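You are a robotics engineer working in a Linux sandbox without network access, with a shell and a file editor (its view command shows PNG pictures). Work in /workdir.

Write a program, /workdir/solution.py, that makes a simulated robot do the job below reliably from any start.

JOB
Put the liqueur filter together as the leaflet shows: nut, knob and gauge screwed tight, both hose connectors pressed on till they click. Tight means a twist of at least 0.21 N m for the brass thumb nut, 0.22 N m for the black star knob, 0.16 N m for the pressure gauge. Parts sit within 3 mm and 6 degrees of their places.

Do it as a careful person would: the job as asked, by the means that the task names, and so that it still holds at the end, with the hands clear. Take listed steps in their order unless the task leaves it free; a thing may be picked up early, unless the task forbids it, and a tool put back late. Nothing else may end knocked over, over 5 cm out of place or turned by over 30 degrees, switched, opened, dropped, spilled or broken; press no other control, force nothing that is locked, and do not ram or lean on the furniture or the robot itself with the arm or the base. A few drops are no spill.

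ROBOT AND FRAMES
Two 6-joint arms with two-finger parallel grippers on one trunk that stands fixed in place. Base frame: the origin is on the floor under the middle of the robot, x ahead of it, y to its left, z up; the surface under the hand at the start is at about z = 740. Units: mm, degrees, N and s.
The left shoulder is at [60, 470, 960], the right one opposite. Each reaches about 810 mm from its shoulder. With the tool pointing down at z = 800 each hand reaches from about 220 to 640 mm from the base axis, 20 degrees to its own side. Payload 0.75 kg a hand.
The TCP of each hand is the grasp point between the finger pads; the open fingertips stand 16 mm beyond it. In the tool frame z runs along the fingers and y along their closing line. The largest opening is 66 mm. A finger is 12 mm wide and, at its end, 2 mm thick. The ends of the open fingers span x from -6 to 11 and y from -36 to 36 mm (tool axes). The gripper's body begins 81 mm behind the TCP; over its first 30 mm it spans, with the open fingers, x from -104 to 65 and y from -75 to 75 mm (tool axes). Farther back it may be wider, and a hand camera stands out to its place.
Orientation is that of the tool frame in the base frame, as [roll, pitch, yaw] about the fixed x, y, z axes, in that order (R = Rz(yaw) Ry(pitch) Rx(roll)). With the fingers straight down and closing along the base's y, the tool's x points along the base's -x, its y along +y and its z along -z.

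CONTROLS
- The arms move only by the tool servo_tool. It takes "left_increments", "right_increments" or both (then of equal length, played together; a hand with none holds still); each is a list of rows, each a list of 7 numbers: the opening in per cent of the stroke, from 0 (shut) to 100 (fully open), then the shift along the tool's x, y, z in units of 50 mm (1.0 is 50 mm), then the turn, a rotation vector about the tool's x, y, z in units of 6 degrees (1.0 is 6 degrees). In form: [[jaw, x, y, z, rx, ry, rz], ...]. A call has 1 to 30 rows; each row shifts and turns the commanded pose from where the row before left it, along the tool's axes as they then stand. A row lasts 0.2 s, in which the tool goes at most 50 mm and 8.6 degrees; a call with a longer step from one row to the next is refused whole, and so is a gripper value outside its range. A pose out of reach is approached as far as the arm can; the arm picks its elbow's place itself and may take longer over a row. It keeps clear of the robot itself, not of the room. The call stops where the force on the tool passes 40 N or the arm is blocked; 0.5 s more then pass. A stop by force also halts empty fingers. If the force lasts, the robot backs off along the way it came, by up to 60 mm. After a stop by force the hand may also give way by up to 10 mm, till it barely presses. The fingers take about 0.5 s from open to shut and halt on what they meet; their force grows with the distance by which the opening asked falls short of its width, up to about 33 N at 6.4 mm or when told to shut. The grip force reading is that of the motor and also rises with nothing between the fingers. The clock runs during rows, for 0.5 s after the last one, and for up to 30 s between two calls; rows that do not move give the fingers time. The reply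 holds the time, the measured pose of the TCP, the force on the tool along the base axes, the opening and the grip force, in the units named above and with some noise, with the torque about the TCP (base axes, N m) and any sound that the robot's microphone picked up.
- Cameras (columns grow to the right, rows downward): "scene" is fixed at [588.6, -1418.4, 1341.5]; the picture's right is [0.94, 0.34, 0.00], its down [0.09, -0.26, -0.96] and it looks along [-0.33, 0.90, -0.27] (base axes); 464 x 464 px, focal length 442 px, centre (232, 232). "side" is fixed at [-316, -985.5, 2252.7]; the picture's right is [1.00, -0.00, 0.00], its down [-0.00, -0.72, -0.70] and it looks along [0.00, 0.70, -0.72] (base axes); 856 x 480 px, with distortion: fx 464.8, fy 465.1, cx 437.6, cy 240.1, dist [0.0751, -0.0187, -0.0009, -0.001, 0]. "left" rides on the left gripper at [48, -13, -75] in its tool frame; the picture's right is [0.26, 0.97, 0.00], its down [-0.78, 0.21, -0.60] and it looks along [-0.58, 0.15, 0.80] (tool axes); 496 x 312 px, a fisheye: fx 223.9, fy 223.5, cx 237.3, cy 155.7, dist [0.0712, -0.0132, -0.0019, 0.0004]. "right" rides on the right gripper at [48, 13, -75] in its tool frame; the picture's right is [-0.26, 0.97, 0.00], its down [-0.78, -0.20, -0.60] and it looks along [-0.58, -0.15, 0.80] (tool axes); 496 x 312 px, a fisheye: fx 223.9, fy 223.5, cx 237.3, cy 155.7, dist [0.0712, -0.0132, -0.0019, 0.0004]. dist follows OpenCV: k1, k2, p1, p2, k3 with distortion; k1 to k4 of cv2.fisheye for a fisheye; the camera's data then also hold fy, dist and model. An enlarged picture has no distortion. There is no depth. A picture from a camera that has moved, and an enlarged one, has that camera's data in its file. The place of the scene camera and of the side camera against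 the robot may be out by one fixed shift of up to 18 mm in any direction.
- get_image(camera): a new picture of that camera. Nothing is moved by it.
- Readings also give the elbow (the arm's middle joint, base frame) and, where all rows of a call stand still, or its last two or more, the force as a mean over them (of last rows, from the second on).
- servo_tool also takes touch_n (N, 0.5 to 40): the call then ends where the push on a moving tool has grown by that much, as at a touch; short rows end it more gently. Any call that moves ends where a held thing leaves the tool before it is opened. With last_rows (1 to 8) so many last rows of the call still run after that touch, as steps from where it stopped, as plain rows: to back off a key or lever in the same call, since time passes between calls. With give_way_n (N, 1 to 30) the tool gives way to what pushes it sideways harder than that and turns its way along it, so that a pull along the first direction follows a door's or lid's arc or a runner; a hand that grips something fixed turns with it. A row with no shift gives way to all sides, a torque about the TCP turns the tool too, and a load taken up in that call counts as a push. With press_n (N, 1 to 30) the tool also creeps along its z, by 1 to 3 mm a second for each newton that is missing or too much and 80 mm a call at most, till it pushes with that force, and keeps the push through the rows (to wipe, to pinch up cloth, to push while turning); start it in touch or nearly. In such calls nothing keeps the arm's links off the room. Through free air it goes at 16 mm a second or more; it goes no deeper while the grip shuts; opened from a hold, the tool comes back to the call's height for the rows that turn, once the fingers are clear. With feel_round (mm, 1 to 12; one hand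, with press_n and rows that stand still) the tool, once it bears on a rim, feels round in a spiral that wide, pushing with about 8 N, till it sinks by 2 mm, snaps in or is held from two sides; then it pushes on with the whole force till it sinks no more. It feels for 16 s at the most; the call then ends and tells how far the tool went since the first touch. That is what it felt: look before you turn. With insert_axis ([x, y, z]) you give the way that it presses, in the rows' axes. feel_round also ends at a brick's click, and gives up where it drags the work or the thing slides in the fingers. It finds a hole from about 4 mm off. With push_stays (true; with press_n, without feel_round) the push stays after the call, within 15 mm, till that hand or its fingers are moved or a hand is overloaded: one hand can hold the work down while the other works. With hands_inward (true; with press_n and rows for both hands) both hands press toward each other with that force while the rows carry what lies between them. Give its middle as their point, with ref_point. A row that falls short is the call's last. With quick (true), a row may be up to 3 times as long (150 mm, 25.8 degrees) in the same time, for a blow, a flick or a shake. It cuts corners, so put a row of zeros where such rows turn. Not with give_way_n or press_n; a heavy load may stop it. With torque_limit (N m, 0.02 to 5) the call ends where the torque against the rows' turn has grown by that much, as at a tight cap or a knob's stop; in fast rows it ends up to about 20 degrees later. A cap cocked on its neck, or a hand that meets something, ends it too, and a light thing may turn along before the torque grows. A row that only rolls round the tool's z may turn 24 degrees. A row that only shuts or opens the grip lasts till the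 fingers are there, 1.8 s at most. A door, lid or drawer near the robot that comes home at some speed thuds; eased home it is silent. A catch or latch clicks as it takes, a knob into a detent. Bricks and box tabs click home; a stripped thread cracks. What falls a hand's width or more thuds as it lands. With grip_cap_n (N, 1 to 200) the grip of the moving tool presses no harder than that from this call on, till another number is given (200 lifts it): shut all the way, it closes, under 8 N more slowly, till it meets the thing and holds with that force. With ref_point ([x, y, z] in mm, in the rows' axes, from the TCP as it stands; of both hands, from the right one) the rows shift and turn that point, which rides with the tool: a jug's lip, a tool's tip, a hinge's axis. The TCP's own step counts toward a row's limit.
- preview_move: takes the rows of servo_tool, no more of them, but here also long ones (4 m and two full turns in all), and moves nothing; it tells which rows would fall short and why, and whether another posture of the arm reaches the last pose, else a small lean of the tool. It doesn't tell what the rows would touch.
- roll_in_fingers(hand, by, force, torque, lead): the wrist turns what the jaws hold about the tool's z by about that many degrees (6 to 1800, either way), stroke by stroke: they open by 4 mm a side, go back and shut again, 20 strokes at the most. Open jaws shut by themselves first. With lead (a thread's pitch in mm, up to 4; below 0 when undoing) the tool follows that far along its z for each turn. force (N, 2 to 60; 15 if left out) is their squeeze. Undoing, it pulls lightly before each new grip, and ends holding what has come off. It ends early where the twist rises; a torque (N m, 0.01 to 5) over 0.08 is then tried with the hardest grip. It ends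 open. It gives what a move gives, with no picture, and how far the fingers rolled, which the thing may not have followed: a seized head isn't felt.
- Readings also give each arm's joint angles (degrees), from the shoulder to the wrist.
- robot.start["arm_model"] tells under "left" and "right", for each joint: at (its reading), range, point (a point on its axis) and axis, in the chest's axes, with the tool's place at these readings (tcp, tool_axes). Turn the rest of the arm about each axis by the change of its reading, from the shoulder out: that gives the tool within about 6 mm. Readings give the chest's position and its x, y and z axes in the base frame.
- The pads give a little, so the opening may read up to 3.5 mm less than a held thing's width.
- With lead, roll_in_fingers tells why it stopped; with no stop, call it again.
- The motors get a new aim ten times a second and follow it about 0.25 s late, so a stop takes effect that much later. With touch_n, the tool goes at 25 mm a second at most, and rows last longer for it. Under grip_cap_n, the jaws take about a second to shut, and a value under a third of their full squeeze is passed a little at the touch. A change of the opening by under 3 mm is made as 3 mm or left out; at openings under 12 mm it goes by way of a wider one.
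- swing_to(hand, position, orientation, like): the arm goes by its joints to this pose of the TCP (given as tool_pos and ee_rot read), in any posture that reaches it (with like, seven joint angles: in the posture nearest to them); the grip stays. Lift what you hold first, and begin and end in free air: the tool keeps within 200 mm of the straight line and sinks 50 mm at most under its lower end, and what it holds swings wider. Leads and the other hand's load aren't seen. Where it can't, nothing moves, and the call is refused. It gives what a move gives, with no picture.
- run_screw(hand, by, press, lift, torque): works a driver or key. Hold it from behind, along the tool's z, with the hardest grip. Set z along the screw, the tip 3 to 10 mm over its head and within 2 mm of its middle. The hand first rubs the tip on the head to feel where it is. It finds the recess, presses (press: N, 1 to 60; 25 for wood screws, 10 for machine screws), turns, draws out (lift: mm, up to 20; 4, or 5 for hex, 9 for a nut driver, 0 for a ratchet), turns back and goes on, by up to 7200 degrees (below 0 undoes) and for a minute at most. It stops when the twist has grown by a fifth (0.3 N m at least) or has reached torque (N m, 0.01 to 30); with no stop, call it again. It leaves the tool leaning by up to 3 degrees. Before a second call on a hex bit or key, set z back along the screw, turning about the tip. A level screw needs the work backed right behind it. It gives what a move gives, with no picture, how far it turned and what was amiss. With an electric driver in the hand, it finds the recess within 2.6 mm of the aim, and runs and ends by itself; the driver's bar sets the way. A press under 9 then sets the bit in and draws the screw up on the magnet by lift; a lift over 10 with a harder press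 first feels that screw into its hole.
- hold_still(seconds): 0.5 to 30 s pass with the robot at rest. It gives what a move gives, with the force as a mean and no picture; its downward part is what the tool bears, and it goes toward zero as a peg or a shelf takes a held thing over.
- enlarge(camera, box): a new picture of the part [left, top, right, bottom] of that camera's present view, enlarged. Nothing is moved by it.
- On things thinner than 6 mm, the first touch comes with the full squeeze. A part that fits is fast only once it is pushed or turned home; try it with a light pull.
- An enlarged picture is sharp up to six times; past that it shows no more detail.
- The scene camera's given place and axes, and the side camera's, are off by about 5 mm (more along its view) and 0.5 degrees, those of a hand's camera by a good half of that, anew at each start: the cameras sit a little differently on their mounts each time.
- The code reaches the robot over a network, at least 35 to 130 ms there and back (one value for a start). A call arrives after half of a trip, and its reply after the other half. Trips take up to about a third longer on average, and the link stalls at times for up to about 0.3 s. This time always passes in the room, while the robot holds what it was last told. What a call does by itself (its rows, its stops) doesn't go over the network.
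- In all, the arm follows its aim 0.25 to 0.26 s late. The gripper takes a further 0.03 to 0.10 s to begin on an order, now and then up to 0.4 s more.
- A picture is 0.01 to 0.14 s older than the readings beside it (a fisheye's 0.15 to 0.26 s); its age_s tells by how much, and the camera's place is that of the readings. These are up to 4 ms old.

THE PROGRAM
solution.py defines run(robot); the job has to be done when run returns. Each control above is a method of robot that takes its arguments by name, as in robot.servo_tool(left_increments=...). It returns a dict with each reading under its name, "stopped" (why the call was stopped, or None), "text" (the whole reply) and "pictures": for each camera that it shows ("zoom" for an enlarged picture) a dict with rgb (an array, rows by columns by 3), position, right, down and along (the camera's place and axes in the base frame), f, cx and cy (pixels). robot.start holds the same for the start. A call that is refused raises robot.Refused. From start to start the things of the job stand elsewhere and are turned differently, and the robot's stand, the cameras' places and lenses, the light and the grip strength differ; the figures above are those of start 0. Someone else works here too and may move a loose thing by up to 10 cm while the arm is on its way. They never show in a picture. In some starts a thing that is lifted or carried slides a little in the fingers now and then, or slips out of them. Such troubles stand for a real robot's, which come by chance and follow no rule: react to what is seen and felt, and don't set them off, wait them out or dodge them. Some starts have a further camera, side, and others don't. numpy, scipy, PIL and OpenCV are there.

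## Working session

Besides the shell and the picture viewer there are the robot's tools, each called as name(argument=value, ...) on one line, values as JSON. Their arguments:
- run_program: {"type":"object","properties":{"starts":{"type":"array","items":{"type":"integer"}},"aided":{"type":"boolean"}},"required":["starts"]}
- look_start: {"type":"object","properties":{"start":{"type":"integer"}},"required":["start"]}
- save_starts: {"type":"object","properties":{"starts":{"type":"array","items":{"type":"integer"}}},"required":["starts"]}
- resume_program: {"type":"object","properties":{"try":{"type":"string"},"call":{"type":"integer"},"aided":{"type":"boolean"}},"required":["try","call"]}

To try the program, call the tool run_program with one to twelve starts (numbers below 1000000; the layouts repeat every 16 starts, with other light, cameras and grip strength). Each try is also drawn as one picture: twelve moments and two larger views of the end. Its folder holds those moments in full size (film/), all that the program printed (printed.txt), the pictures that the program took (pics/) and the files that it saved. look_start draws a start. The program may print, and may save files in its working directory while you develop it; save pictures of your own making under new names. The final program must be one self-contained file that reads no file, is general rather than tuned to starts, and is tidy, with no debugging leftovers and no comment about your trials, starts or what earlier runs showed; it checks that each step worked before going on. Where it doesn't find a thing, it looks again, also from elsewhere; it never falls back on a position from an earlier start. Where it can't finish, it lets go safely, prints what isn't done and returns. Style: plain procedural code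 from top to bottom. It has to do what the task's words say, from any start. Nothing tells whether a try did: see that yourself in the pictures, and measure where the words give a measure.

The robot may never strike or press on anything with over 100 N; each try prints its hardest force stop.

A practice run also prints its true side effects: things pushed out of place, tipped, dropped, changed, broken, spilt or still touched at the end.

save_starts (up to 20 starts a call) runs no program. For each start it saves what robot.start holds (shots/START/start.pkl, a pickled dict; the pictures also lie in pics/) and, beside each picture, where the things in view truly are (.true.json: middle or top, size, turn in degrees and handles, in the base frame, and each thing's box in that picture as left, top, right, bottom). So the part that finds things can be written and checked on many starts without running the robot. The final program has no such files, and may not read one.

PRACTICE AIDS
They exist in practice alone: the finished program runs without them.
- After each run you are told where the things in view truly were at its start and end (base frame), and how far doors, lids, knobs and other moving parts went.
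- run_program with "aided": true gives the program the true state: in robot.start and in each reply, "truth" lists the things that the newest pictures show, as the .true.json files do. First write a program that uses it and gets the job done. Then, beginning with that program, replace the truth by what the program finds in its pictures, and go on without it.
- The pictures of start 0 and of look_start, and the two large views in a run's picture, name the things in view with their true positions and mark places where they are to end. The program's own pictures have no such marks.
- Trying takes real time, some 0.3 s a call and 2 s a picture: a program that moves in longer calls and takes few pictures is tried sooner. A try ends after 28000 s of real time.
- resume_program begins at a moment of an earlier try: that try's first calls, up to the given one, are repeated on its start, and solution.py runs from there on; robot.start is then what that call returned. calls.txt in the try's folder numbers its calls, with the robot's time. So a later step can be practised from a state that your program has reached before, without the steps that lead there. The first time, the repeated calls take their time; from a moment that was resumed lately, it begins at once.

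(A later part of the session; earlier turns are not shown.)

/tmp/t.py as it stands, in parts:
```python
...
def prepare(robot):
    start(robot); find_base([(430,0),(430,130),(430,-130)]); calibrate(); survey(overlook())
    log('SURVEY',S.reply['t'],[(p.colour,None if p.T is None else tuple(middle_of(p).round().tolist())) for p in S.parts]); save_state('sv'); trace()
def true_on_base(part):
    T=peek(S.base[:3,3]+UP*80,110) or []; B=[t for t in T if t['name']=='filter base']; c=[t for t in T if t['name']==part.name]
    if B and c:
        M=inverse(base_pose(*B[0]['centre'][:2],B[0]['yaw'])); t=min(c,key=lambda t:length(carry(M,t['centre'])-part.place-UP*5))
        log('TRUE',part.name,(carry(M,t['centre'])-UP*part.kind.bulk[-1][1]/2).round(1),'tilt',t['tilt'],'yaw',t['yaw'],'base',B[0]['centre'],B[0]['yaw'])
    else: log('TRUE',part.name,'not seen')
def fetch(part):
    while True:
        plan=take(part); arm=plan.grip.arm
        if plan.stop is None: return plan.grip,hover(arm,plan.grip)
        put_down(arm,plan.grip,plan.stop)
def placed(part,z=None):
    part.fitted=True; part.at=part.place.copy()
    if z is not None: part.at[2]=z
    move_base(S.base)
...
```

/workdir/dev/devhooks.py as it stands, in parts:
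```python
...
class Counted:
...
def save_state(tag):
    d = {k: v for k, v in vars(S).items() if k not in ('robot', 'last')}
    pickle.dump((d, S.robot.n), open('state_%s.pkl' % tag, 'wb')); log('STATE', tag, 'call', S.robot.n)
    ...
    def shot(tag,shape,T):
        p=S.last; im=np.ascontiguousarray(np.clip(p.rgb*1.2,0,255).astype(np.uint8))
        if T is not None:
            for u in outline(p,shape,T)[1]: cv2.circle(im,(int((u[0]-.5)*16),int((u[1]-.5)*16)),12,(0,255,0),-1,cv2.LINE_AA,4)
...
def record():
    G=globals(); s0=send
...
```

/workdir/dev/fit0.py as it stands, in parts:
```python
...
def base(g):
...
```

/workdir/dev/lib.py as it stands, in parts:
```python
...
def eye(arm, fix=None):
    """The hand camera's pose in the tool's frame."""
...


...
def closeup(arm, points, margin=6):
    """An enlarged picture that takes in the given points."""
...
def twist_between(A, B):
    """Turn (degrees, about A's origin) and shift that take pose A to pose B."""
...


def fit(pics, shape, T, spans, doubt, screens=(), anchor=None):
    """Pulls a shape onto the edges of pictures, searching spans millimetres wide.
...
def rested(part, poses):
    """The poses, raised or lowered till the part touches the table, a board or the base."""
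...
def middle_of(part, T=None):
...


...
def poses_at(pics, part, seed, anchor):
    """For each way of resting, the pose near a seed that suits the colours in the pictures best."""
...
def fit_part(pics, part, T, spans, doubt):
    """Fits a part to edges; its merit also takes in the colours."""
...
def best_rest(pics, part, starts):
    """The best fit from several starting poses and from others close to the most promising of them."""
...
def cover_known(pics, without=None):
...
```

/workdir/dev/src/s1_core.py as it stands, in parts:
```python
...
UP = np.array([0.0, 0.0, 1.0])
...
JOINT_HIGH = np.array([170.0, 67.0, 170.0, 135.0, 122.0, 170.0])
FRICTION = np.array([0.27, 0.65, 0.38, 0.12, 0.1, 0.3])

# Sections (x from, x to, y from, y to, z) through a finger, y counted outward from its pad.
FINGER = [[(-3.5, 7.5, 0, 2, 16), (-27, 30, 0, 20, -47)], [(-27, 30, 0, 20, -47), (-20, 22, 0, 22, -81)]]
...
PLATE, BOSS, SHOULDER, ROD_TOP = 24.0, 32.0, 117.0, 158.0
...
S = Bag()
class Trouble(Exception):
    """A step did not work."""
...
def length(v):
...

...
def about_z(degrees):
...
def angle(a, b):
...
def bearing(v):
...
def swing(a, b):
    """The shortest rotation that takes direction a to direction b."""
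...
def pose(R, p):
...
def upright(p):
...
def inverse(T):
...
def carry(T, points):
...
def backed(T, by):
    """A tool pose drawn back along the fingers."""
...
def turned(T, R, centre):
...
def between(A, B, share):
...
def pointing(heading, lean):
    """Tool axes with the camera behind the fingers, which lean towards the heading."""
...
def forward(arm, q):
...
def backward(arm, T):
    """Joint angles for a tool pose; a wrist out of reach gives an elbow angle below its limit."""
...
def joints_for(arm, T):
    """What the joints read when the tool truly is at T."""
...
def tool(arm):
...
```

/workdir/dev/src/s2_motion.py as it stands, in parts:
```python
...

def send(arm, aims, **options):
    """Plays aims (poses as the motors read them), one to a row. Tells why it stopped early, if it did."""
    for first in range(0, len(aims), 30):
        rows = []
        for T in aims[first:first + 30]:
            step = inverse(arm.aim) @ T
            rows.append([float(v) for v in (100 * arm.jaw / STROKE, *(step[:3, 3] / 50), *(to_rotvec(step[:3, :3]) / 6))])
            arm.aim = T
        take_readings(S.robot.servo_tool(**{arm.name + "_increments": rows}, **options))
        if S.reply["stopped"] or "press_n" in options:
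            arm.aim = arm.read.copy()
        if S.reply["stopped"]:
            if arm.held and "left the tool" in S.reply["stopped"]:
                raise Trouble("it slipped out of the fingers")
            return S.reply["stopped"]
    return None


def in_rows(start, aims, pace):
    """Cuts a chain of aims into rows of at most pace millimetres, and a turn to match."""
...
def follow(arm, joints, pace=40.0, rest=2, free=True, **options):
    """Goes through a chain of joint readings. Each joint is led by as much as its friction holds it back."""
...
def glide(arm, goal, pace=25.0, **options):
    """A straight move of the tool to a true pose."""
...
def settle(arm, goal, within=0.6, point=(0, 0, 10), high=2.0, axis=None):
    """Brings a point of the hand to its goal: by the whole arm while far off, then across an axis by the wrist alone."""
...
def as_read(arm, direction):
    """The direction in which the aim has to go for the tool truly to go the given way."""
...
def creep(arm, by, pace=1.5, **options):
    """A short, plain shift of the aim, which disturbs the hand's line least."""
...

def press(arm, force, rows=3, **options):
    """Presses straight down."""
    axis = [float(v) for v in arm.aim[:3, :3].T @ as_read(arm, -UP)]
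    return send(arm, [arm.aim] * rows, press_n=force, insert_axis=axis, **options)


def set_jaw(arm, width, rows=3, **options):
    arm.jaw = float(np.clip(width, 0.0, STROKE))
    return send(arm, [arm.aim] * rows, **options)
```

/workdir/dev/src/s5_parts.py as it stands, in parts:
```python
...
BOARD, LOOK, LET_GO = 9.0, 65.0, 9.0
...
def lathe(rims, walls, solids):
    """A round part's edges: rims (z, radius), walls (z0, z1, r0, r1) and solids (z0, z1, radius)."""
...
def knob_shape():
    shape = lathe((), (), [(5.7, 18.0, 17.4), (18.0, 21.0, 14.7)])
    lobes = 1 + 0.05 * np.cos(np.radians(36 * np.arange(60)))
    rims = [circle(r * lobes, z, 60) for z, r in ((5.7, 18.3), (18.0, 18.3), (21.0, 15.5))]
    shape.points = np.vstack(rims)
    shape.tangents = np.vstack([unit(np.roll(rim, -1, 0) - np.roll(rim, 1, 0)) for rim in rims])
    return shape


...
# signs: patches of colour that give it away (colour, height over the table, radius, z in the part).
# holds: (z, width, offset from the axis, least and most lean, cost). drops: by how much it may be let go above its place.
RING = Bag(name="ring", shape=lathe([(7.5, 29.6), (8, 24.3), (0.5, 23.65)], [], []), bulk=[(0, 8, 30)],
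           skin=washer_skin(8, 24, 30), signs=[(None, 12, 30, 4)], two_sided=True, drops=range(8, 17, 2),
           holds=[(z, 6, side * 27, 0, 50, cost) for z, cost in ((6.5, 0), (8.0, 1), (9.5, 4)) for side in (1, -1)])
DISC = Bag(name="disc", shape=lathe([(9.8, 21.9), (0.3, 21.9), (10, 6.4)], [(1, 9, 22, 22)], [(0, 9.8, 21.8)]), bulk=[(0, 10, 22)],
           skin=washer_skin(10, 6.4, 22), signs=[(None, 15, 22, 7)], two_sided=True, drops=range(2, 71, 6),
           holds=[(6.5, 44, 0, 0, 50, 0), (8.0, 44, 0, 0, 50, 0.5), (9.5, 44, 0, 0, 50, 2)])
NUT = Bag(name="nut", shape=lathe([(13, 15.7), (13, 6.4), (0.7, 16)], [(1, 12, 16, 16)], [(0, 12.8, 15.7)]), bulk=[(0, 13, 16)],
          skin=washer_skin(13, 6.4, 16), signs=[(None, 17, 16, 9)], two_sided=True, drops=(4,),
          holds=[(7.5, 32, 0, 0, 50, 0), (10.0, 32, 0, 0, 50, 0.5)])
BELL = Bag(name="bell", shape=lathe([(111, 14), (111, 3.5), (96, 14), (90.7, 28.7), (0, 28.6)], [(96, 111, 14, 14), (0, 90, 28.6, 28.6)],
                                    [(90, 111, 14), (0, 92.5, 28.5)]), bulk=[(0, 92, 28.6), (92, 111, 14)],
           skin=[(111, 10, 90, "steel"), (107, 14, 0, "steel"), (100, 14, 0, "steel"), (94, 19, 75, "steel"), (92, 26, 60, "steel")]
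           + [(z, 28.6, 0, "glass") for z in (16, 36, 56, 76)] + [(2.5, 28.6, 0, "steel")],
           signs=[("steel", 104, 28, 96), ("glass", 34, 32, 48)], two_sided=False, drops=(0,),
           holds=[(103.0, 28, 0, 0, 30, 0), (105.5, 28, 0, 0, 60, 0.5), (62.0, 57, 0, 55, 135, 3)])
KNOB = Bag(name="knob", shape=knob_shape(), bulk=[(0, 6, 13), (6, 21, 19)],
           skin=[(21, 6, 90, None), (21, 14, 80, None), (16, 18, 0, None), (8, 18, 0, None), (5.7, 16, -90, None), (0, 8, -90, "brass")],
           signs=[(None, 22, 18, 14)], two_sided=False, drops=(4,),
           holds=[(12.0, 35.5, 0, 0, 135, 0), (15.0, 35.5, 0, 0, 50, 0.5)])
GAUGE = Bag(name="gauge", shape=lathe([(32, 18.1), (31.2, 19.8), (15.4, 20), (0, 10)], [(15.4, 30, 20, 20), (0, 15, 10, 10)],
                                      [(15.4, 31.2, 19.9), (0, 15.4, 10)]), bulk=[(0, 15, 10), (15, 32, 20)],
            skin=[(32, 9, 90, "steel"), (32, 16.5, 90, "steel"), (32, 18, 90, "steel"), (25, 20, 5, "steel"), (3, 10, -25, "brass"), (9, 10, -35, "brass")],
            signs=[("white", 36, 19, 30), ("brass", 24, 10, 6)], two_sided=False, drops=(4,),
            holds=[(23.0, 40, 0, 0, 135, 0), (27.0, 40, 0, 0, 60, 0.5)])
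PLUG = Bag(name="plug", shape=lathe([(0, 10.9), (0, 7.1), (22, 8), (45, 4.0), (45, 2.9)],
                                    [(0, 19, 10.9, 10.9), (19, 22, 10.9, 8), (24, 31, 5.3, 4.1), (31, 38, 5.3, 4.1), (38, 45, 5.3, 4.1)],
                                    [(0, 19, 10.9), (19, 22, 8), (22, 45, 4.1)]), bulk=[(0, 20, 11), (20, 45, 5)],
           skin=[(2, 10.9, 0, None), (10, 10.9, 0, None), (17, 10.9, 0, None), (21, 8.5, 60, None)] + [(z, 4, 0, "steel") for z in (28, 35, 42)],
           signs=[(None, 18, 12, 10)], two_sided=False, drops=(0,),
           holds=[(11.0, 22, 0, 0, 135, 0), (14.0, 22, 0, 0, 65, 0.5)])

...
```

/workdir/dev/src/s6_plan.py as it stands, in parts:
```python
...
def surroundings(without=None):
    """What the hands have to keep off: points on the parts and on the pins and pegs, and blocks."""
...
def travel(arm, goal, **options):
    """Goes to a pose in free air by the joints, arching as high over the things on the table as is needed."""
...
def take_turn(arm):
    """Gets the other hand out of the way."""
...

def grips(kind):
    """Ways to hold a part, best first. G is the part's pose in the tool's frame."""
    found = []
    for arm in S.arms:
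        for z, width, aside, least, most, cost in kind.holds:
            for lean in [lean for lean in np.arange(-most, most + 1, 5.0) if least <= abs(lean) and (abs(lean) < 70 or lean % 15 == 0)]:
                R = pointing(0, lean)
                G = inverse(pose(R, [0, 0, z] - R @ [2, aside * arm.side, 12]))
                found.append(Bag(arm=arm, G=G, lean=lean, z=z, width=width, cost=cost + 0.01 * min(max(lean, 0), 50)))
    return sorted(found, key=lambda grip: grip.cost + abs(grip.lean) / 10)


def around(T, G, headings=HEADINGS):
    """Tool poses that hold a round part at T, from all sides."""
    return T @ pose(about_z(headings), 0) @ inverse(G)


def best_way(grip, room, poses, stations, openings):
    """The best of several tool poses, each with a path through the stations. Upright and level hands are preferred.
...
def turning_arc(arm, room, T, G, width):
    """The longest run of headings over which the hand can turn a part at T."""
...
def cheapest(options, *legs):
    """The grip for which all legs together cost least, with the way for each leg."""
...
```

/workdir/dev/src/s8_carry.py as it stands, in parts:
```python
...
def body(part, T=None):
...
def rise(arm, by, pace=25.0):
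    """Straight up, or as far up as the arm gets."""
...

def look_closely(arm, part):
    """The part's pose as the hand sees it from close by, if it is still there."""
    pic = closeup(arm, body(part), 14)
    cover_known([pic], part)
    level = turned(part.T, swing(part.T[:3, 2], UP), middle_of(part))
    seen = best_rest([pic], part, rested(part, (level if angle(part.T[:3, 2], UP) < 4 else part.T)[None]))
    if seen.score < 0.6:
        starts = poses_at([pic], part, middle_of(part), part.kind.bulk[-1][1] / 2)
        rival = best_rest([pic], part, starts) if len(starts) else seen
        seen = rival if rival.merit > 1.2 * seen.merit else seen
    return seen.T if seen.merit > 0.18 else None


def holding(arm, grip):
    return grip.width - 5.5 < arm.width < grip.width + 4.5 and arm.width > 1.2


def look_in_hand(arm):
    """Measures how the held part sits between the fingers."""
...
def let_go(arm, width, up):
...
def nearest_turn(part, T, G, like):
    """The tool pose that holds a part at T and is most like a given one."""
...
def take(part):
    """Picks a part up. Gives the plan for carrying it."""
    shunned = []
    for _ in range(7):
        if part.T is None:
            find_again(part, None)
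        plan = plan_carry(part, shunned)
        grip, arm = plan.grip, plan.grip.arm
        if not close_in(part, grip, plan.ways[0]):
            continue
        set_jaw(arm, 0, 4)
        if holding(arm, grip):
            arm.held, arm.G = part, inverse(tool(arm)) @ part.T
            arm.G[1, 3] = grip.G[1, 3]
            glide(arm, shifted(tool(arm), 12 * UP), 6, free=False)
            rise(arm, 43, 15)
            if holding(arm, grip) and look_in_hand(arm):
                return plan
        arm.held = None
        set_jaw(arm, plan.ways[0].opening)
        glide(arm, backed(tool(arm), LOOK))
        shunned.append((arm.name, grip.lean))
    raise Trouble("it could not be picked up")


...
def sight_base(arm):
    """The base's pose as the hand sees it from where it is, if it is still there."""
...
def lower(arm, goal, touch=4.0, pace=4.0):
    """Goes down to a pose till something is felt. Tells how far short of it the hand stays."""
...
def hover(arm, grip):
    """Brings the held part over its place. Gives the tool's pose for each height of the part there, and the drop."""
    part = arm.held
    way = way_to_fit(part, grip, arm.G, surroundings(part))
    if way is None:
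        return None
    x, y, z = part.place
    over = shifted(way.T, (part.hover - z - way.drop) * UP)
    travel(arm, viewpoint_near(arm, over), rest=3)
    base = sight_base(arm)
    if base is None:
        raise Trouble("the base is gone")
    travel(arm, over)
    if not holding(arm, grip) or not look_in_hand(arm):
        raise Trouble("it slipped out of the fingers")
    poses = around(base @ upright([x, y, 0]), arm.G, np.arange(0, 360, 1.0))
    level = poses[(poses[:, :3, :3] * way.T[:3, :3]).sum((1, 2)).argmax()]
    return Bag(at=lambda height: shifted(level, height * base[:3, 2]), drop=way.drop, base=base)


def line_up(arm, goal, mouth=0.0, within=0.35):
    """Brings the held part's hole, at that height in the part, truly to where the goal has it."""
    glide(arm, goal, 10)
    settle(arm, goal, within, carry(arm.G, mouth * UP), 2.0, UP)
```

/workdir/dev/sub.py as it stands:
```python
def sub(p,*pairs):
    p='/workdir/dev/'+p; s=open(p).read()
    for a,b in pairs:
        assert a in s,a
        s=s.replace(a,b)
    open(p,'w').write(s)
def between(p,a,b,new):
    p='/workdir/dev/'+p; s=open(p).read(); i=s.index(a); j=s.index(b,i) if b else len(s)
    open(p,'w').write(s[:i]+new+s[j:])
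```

```bash
cd /workdir/dev; cat > /tmp/ed.py <<'E'
import sys; sys.path.insert(0,'/workdir/dev')
from sub import *
sub('src/s1_core.py',('FRICTION = np.array([0.27, 0.65, 0.38, 0.12, 0.1, 0.3])\n','FRICTION = np.array([0.27, 0.65, 0.38, 0.12, 0.1, 0.3])\nSTIFFNESS = np.array([0.9, 4.0, 3.5, 0.22, 0.7, 0.23])\n'))
sub('src/s2_motion.py',('''        if S.reply["stopped"] or "press_n" in options:
            arm.aim = arm.read.copy()
        if S.reply["stopped"]:
''','''        if S.reply["stopped"]:
            forget_lead(arm)
'''),('def send(','''def forget_lead(arm):
    arm.aim, arm.bias, arm.drag = arm.read.copy(), np.zeros(6), np.zeros(6)


def send('''))
between('src/s2_motion.py','def press(','def set_jaw','''def bear(arm, down, share=0.75):
    """One step towards a plain downward push of that many newtons, without any shove or twist."""
    J = np.array([twist_between(arm.read, forward(arm, arm.q + 0.01 * joint)) / 0.01 for joint in np.eye(6)])
    excess = np.r_[arm.torque, np.degrees(arm.force - down * UP) / 1000]
    aim = forward(arm, backward(arm, arm.aim) + share * np.clip(J @ excess / STIFFNESS, -5, 5))
    return send(arm, in_rows(arm.aim, [aim], 5) + [aim] * 3)


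def relax(arm):
    for _ in range(4):
        if length(arm.force) > 4 or length(arm.torque) > 0.2:
            bear(arm, 0.0, 0.9)
    forget_lead(arm)


def feel_for_hole(arm):
    axis = [float(v) for v in arm.aim[:3, :3].T @ as_read(arm, -UP)]
    if not send(arm, [arm.aim] * 3, press_n=8, feel_round=5, insert_axis=axis):
        relax(arm)


''')
sub('src/s5_parts.py',
 ('((5.7, 18.3), (18.0, 18.3), (21.0, 15.5))','((5.9, 18.05), (17.8, 18.0), (20.8, 15.2))'),('[(5.7, 18.0, 17.4), (18.0, 21.0, 14.7)]','[(5.9, 17.8, 17.1), (17.8, 20.8, 14.4)]'),
 ('lathe([(9.8, 21.9), (0.3, 21.9), (10, 6.4)], [(1, 9, 22, 22)], [(0, 9.8, 21.8)])','lathe([(9.7, 21.8), (0.3, 21.8), (10, 6.45)], [(1, 9, 21.85, 21.85)], [(0, 9.7, 21.75)])'),
 ('[(111, 14), (111, 3.5), (96, 14), (90.7, 28.7), (0, 28.6)], [(96, 111, 14, 14), (0, 90, 28.6, 28.6)]','[(110.2, 13.9), (110.4, 3.6), (95.7, 13.9), (91, 28.5), (0.5, 28.4)], [(96, 110, 13.9, 13.9), (1, 90, 28.4, 28.4)]'),
 ('[(90, 111, 14), (0, 92.5, 28.5)]','[(90, 110.2, 13.9), (0.5, 92.5, 28.3)]'),
 ('[(32, 18.1), (31.2, 19.8), (15.4, 20), (0, 10)], [(15.4, 30, 20, 20), (0, 15, 10, 10)]','[(31.8, 17.75), (31.1, 19.45), (15.5, 19.9), (0, 9.9)], [(15.5, 30, 19.85, 19.85), (0, 15, 9.9, 9.9)]'),
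 ('[(15.4, 31.2, 19.9), (0, 15.4, 10)]','[(15.5, 31.1, 19.6), (0, 15.5, 9.9)]'),
 ('holds=[(7.5, 32, 0, 0, 50, 0), (10.0, 32, 0, 0, 50, 0.5)])','holds=[(7.5, 32, 0, 0, 50, 0), (10.0, 32, 0, 0, 50, 0.5)], regrip=(10.0, 32), tight=0.21)'),
 ('(15.0, 35.5, 0, 0, 50, 0.5)])','(15.0, 35.5, 0, 0, 50, 0.5)], regrip=(14.0, 36.5), tight=0.22)'),
 ('(27.0, 40, 0, 0, 60, 0.5)])','(27.0, 40, 0, 0, 60, 0.5)], regrip=(25.0, 40), tight=0.16)'),
 ('(14.0, 22, 0, 0, 65, 0.5)])','(14.0, 22, 0, 0, 65, 0.5)], regrip=(28.0, 10))'),
 ('drops: by how much it may be let go above its place.','drops: by how much it may be let go above its place.\n# regrip: z and width of the hold by which it is screwed or pressed home. tight: the twist that it needs.'))
between('src/s6_plan.py','def grips(','def around(','''def grip_at(arm, z, width, lean, aside=0.0, ahead=2.0, cost=0.0):
    """A way to hold a part. G is the part's pose in the tool's frame."""
    R = pointing(0, lean)
    return Bag(arm=arm, G=inverse(pose(R, [0, 0, z] - R @ [ahead, aside * arm.side, 12])), lean=lean, z=z, width=width, cost=cost)


def grips(kind):
    """Ways to hold a part, best first. A camera that looks along a part's axis can't tell its tilt."""
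    found = []
    for arm in S.arms:
        for z, width, aside, least, most, cost in kind.holds:
            for lean in np.arange(-most, most + 1, 5.0):
                blind = 0 if kind in (RING, DISC) else 2.5 * np.exp(-((lean + 38) / 25) ** 2)
                if least <= abs(lean) and (abs(lean) < 70 or lean % 15 == 0):
                    found.append(grip_at(arm, z, width, lean, aside, cost=cost + blind + 0.01 * np.clip(lean, 0, 50)))
    return sorted(found, key=lambda grip: grip.cost + abs(grip.lean) / 10)


''')
between('src/s8_carry.py','def look_closely','def holding','''def look_closely(arm, part):
    """The part's pose as the hand sees it from close by, if it is still there."""
    pic = closeup(arm, body(part), 14)
    cover_known([pic], part)
    level = turned(part.T, swing(part.T[:3, 2], UP), middle_of(part))
    seen = best_rest([pic], part, rested(part, (level if angle(part.T[:3, 2], UP) < 4 else part.T)[None]))
    if seen.score < 0.6:
        starts = poses_at([pic], part, middle_of(part), part.kind.bulk[-1][1] / 2)
        rival = best_rest([pic], part, starts) if len(starts) else seen
        seen = rival if rival.merit > 1.2 * seen.merit else seen
    if seen.merit < 0.18:
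        return None
    return fit([pic], part.kind.shape, seen.T, (1.5, 1, 0.7), (0.5, 0.5, 3, 3, 3, 1.5)).T


''')
sub('src/s8_carry.py',('''            if holding(arm, grip) and look_in_hand(arm):
                return plan
''','''            if holding(arm, grip):
                look_in_hand(arm)
                return plan
'''),('''    if not holding(arm, grip) or not look_in_hand(arm):
        raise Trouble("it slipped out of the fingers")
''','''    if not holding(arm, grip):
        raise Trouble("it slipped out of the fingers")
    look_in_hand(arm)
'''),('within=0.35','within=0.7'),('glide(arm, goal, 10)\n    settle(arm, goal, within, carry(arm.G, mouth * UP), 2.0, UP)','glide(arm, goal, 10)\n    settle(arm, goal, within, carry(arm.G, mouth * UP), 3.0, UP)'))
E
python3 /tmp/ed.py; cat > src/s9_fit.py <<'E'
# ---------------------------------------------------------------- putting a part in its place

def height(arm, site):
    """How high the held part is over the base's underside."""
    return carry(inverse(site.base), (tool(arm) @ arm.G)[:3, 3])[2]


def thread_on(arm, site, top, mouth=0.0):
    """Gets the held part's hole over a pin, which it meets at that height: by feel, if it doesn't slip on at once."""
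    if height(arm, site) > top + 16:
        glide(arm, site.at(top + 12), 12)
    line_up(arm, site.at(top + 4), mouth)
    creep(arm, (top - 10 - height(arm, site)) * UP, 1.3, touch_n=7)
    if height(arm, site) > top - 3.5:
        feel_for_hole(arm)
    if height(arm, site) > top - 2.5:
        raise Trouble("it did not go on")


def slide_down(arm, site, to):
    """Lowers the held part along its pin to a height, or till it bears on something."""
    lower(arm, site.at(to), 9)
    return height(arm, site) - to


def put_on(arm, site):
    """Brings the held part down on its pin."""
    kind, seat = arm.held.kind, arm.held.place[2]
    if kind is RING:
        glide(arm, site.at(seat + site.drop + 14), 15)
        line_up(arm, site.at(seat + site.drop + 5), within=0.5)
        creep(arm, (seat + site.drop - 3 - height(arm, site)) * UP, 1.0, touch_n=6)
    elif kind in (DISC, NUT):
        line_up(arm, site.at(ROD_TOP + 5), within=1.2)
        if slide_down(arm, site, SHOULDER + 12) > 15:
            thread_on(arm, site, ROD_TOP)
            slide_down(arm, site, SHOULDER + 12)
        thread_on(arm, site, SHOULDER)
        slide_down(arm, site, seat + site.drop)
    elif kind is BELL:
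        slide_down(arm, site, BOSS + 95)
        line_up(arm, site.at(BOSS + 88), within=1.0)
        if slide_down(arm, site, ROD_TOP - 84) > 15:
            thread_on(arm, site, BOSS + 70)
            slide_down(arm, site, ROD_TOP - 84)
        thread_on(arm, site, ROD_TOP - 96, 96)
        slide_down(arm, site, seat - 2)
    else:
        thread_on(arm, site, ROD_TOP if kind is KNOB else PLATE + 12)


def see_on_pin(arm, part, heights):
    """A part's pose on the base, looked for at several heights of its pin."""
    starts = [S.base @ upright([*part.place[:2], z]) for z in heights]
    pic = closeup(arm, np.vstack([body(part, T) for T in starts]), 10)
    seen = max((fit_part([pic], part, T, (3, 2, 1.5, 1, 0.7), (3, 3, 8, 2, 2, 3)) for T in starts), key=lambda seen: seen.merit)
    return seen.T if seen.merit > 0.15 else None


# ---------------------------------------------------------------- screwing and pressing

def plan_turning(part):
    """The grip with which a part on its thread is best turned, the run of headings and the way in."""
    room, T, best = surroundings(part), S.base @ upright(part.place), None
    for lean in (0, 8, -8, 16, -16, 24, -24, 34, -34, 45, -45):
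        for arm in S.arms:
            if best is None or best.cost > abs(lean) / 6 + 2 * bool(lean):
                grip = grip_at(arm, *part.kind.regrip, lean, ahead=abs(lean) / 20)
                first, last = turning_arc(arm, room, T, grip.G, grip.width)
                way = last - first > 20 and way_in(grip, room, around(T, grip.G, np.arange(first, last + 1, 3)))
                cost = abs(lean) / 6 + 2 * bool(lean) + 250 / (last - first - 12) if way else np.inf
                if cost < (best.cost if best else np.inf):
                    best = Bag(grip=grip, first=first, last=last, way=way, cost=cost)
    if best is None:
        raise Trouble("no way was found to turn it")
    return best


def way_in(grip, room, poses):
    return best_way(grip, room, poses, lambda poses: [backed(poses, back) for back in (0, 12, 30, LOOK)], ((16, 3, 0), (LET_GO, 2, 2)))


def reach_round(part, grip, way):
    """Brings the open fingers round a part on its pin. Gives the part's pose as the hand sees it."""
    arm, seat = grip.arm, part.place[2]
    take_turn(arm)
    arm.jaw = way.opening
    before = S.base
    travel(arm, backed(way.T, LOOK), rest=3)
    sight_base(arm)
    goal = S.base @ inverse(before) @ way.T
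    glide(arm, backed(goal, 25), rest=3)
    T = see_on_pin(arm, part, (seat, seat + 4, seat + 8))
    if T is None:
        raise Trouble("it isn't on its pin")
    return goal, T


def turn(arm, grip, degrees, pace, **options):
    """Turns the hand clockwise, as seen from above, about the axis of the part between its fingers."""
    here, steps = tool(arm), np.linspace(0, degrees, int(abs(degrees) / pace) + 2)[1:]
    if grip.lean == 0:
        return send(arm, [arm.aim @ pose(about_z(step), 0) for step in steps], **options)
    centre = carry(here, grip.G[:3, 3])
    return follow(arm, [joints_for(arm, turned(here, about_z(-step), centre)) for step in steps], rest=0, free=False, **options)
E
cat > t_h.py <<'E'
def deliver(part):
    grip,site=fetch(part); arm=grip.arm
    put_on(arm,site); true_on_base(part); h=height(arm,site); log('H',h)
    placed(part,h if hasattr(part.kind,'regrip') else None); let_go(arm,grip.width,max(40,part.hover-h)); true_on_base(part)
    if part.kind is DISC: S.stack+=10
    if part.kind is BELL: S.bell_on=True
def run(robot):
    record(); prepare(robot)
    for part in S.parts[12:]:
        deliver(part)
        room=surroundings(part); T=part.T
        b=cheapest([grip_at(a,*PLUG.regrip,l) for l in (0,10,-10,20,-20,30,-30,45) for a in S.arms],lambda g:way_in(g,room,around(T,g.G)))
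        grip=b.grip; arm=grip.arm; log('REGRIP',arm.name,grip.lean)
        goal,T=reach_round(part,grip,b.ways[0]); log('SEEN',carry(inverse(S.base),T[:3,3]),angle(T[:3,2],UP)); shot('pin',PLUG.shape,T)
        goal=nearest_turn(part,upright(carry(T,UP*28)-UP*28),grip.G,goal); glide(arm,goal,7); settle(arm,goal,1.); set_jaw(arm,0,4); true_on_base(part)
        for f in (6,10,14,18,22,26,28,28,28):
            bear(arm,f); log(arm.torque,S.reply.get('sound'),[k for k in S.reply if not k.startswith(('left','right','chest'))]); true_on_base(part)
            if 'click' in S.reply['text']: log(S.reply['text'][-200:]); break
        relax(arm); true_on_base(part); set_jaw(arm,20); glide(arm,backed(goal,50)); true_on_base(part)
    part=S.parts[11]; deliver(part); save_state('gauge')
    plan=plan_turning(part); grip=plan.grip; arm=grip.arm; log('TURN',arm.name,grip.lean,plan.first,plan.last)
    goal,T=reach_round(part,grip,plan.way); log('SEEN',carry(inverse(S.base),T[:3,3]),angle(T[:3,2],UP)); shot('pin',GAUGE.shape,T)
    seat=pose(S.base[:3,:3],[*carry(T,UP*25)[:2],S.base[2,3]+part.place[2]])
    head=lambda:plan.first+(bearing((inverse(seat)@tool(arm)@grip.G)[:3,0])-plan.first+10)%360-10
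    goal=nearest_turn(part,seat,grip.G,goal); glide(arm,goal,7); total=0
    for k in range(24):
        turn(arm,grip,head()-plan.last,8 if grip.lean else 22); settle(arm,around(seat,grip.G,np.array([plan.last]))[0],1.)
        set_jaw(arm,0,3); creep(arm,-3*UP); h=head()
        st=turn(arm,grip,h-plan.first,6 if grip.lean else 12,torque_limit=.1); total+=h-head(); log('TOTAL',total,arm.torque); true_on_base(part)
        if st:
            for n in range(8):
                turn(arm,grip,3,3); log(head(),arm.torque)
                if abs(arm.torque@tool(arm)[:3,2])>.3: break
            true_on_base(part)
            if n<7: break
        set_jaw(arm,grip.width+LET_GO); creep(arm,3*UP)
    set_jaw(arm,grip.width+LET_GO); rise(arm,60)
E
./mk.sh dev/t_h.py
```

```text
(no output)
```

run_program(starts=[32,35], aided=true)

```text
start 32: the program ran to its end; ended at 480 s after 330 calls; force stops 1, the hardest at 40 N; side effects: none; picture: runs/025_start32/film.png
truly, at the start (base frame, mm): filter base middle [442.0, 110.0, 819.0], turned -10.0 degrees; red seal ring middle [324.0, 448.0, 748.0], turned 87.0 degrees; blue spacer disc middle [445.0, 523.0, 745.0], turned 116.0 degrees; brown filter pad middle [481.0, 295.0, 754.0], turned -131.0 degrees; blue spacer disc middle [608.0, 257.0, 752.0], turned -98.0 degrees; yellow filter pad middle [560.0, 365.0, 754.0], turned -90.0 degrees; blue spacer disc middle [502.0, 365.0, 754.0], turned -94.0 degrees; white filter pad middle [432.0, 449.0, 754.0], turned -176.0 degrees; blue spacer disc middle [404.0, 347.0, 754.0], turned 118.0 degrees; clear filter bell middle [553.0, -46.0, 804.0], turned 84.0 degrees; brass thumb nut middle [345.0, -177.0, 752.0], turned -72.0 degrees; black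 star knob middle [415.0, -275.0, 750.0], turned -96.0 degrees; pressure gauge middle [462.0, -86.0, 765.0], turned -40.0 degrees; red hose connector middle [415.0, -155.0, 760.0], turned 19.0 degrees; blue hose connector middle [558.0, -124.0, 760.0], turned -167.0 degrees; fittings board middle [478.0, -125.0, 749.0], turned -90.0 degrees
truly, at the end (base frame, mm): filter base middle [442.0, 111.0, 819.0], turned -10.0 degrees; red seal ring middle [324.0, 448.0, 748.0], turned 87.0 degrees; blue spacer disc middle [445.0, 523.0, 745.0], turned 116.0 degrees; brown filter pad middle [481.0, 295.0, 754.0], turned -131.0 degrees; blue spacer disc middle [608.0, 257.0, 752.0], turned -98.0 degrees; yellow filter pad middle [560.0, 365.0, 754.0], turned -90.0 degrees; blue spacer disc middle [502.0, 365.0, 754.0], turned -94.0 degrees; white filter pad middle [432.0, 449.0, 754.0], turned -176.0 degrees; blue spacer disc middle [404.0, 347.0, 754.0], turned 118.0 degrees; clear filter bell middle [553.0, -46.0, 804.0], turned 84.0 degrees; brass thumb nut middle [345.0, -177.0, 752.0], turned -72.0 degrees; black star knob middle [415.0, -275.0, 750.0], turned -96.0 degrees; pressure gauge middle [513.0, 131.0, 782.0], turned -49.0 degrees; red hose connector middle [373.0, 94.0, 789.0], turned -140.0 degrees; blue hose connector middle [503.0, 72.0, 789.0], turned -159.0 degrees; disc board middle [478.0, 365.0, 744.0], turned -90.0 degrees

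start 35: the program ran to its end; ended at 587 s after 430 calls; force stops 0; side effects: none; picture: runs/025_start35/film.png
truly, at the start (base frame, mm): filter base middle [469.0, -63.0, 819.0], turned 11.0 degrees; red seal ring middle [446.0, 215.0, 753.0], turned -90.0 degrees; blue spacer disc middle [534.0, 373.0, 745.0], turned 60.0 degrees; brown filter pad middle [535.0, 97.0, 754.0], turned -1.0 degrees; blue spacer disc middle [631.0, 108.0, 754.0], turned -132.0 degrees; yellow filter pad middle [610.0, 215.0, 754.0], turned -90.0 degrees; blue spacer disc middle [528.0, 215.0, 754.0], turned -90.0 degrees; white filter pad middle [520.0, 295.0, 754.0], turned 33.0 degrees; blue spacer disc middle [449.0, 117.0, 754.0], turned -102.0 degrees; clear filter bell middle [599.0, -240.0, 804.0], turned -89.0 degrees; brass thumb nut middle [498.0, -234.0, 755.0], turned 51.0 degrees; black star knob middle [529.0, -354.0, 759.0], turned -107.0 degrees; pressure gauge middle [601.0, -320.0, 765.0], turned -89.0 degrees; red hose connector middle [401.0, -289.0, 760.0], turned 53.0 degrees; blue hose connector middle [407.0, -339.0, 760.0], turned -41.0 degrees; fittings board middle [518.0, -282.0, 749.0], turned -89.0 degrees
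truly, at the end (base frame, mm): filter base middle [469.0, -63.0, 819.0], turned 11.0 degrees; red seal ring middle [446.0, 215.0, 753.0], turned -90.0 degrees; blue spacer disc middle [534.0, 373.0, 745.0], turned 60.0 degrees; brown filter pad middle [535.0, 97.0, 754.0], turned -1.0 degrees; blue spacer disc middle [631.0, 108.0, 754.0], turned -132.0 degrees; yellow filter pad middle [610.0, 215.0, 754.0], turned -90.0 degrees; blue spacer disc middle [528.0, 215.0, 754.0], turned -90.0 degrees; white filter pad middle [520.0, 295.0, 754.0], turned 33.0 degrees; blue spacer disc middle [449.0, 117.0, 754.0], turned -102.0 degrees; clear filter bell middle [599.0, -240.0, 804.0], turned -89.0 degrees; brass thumb nut middle [498.0, -234.0, 755.0], turned 51.0 degrees; black star knob middle [528.0, -354.0, 759.0], turned -107.0 degrees; pressure gauge middle [527.0, -19.0, 782.0], turned -75.0 degrees; red hose connector middle [410.0, -104.0, 789.0], turned 0.0 degrees; blue hose connector middle [539.0, -78.0, 789.0], turned -87.0 degrees; disc board middle [528.0, 215.0, 744.0], turned -90.0 degrees
```

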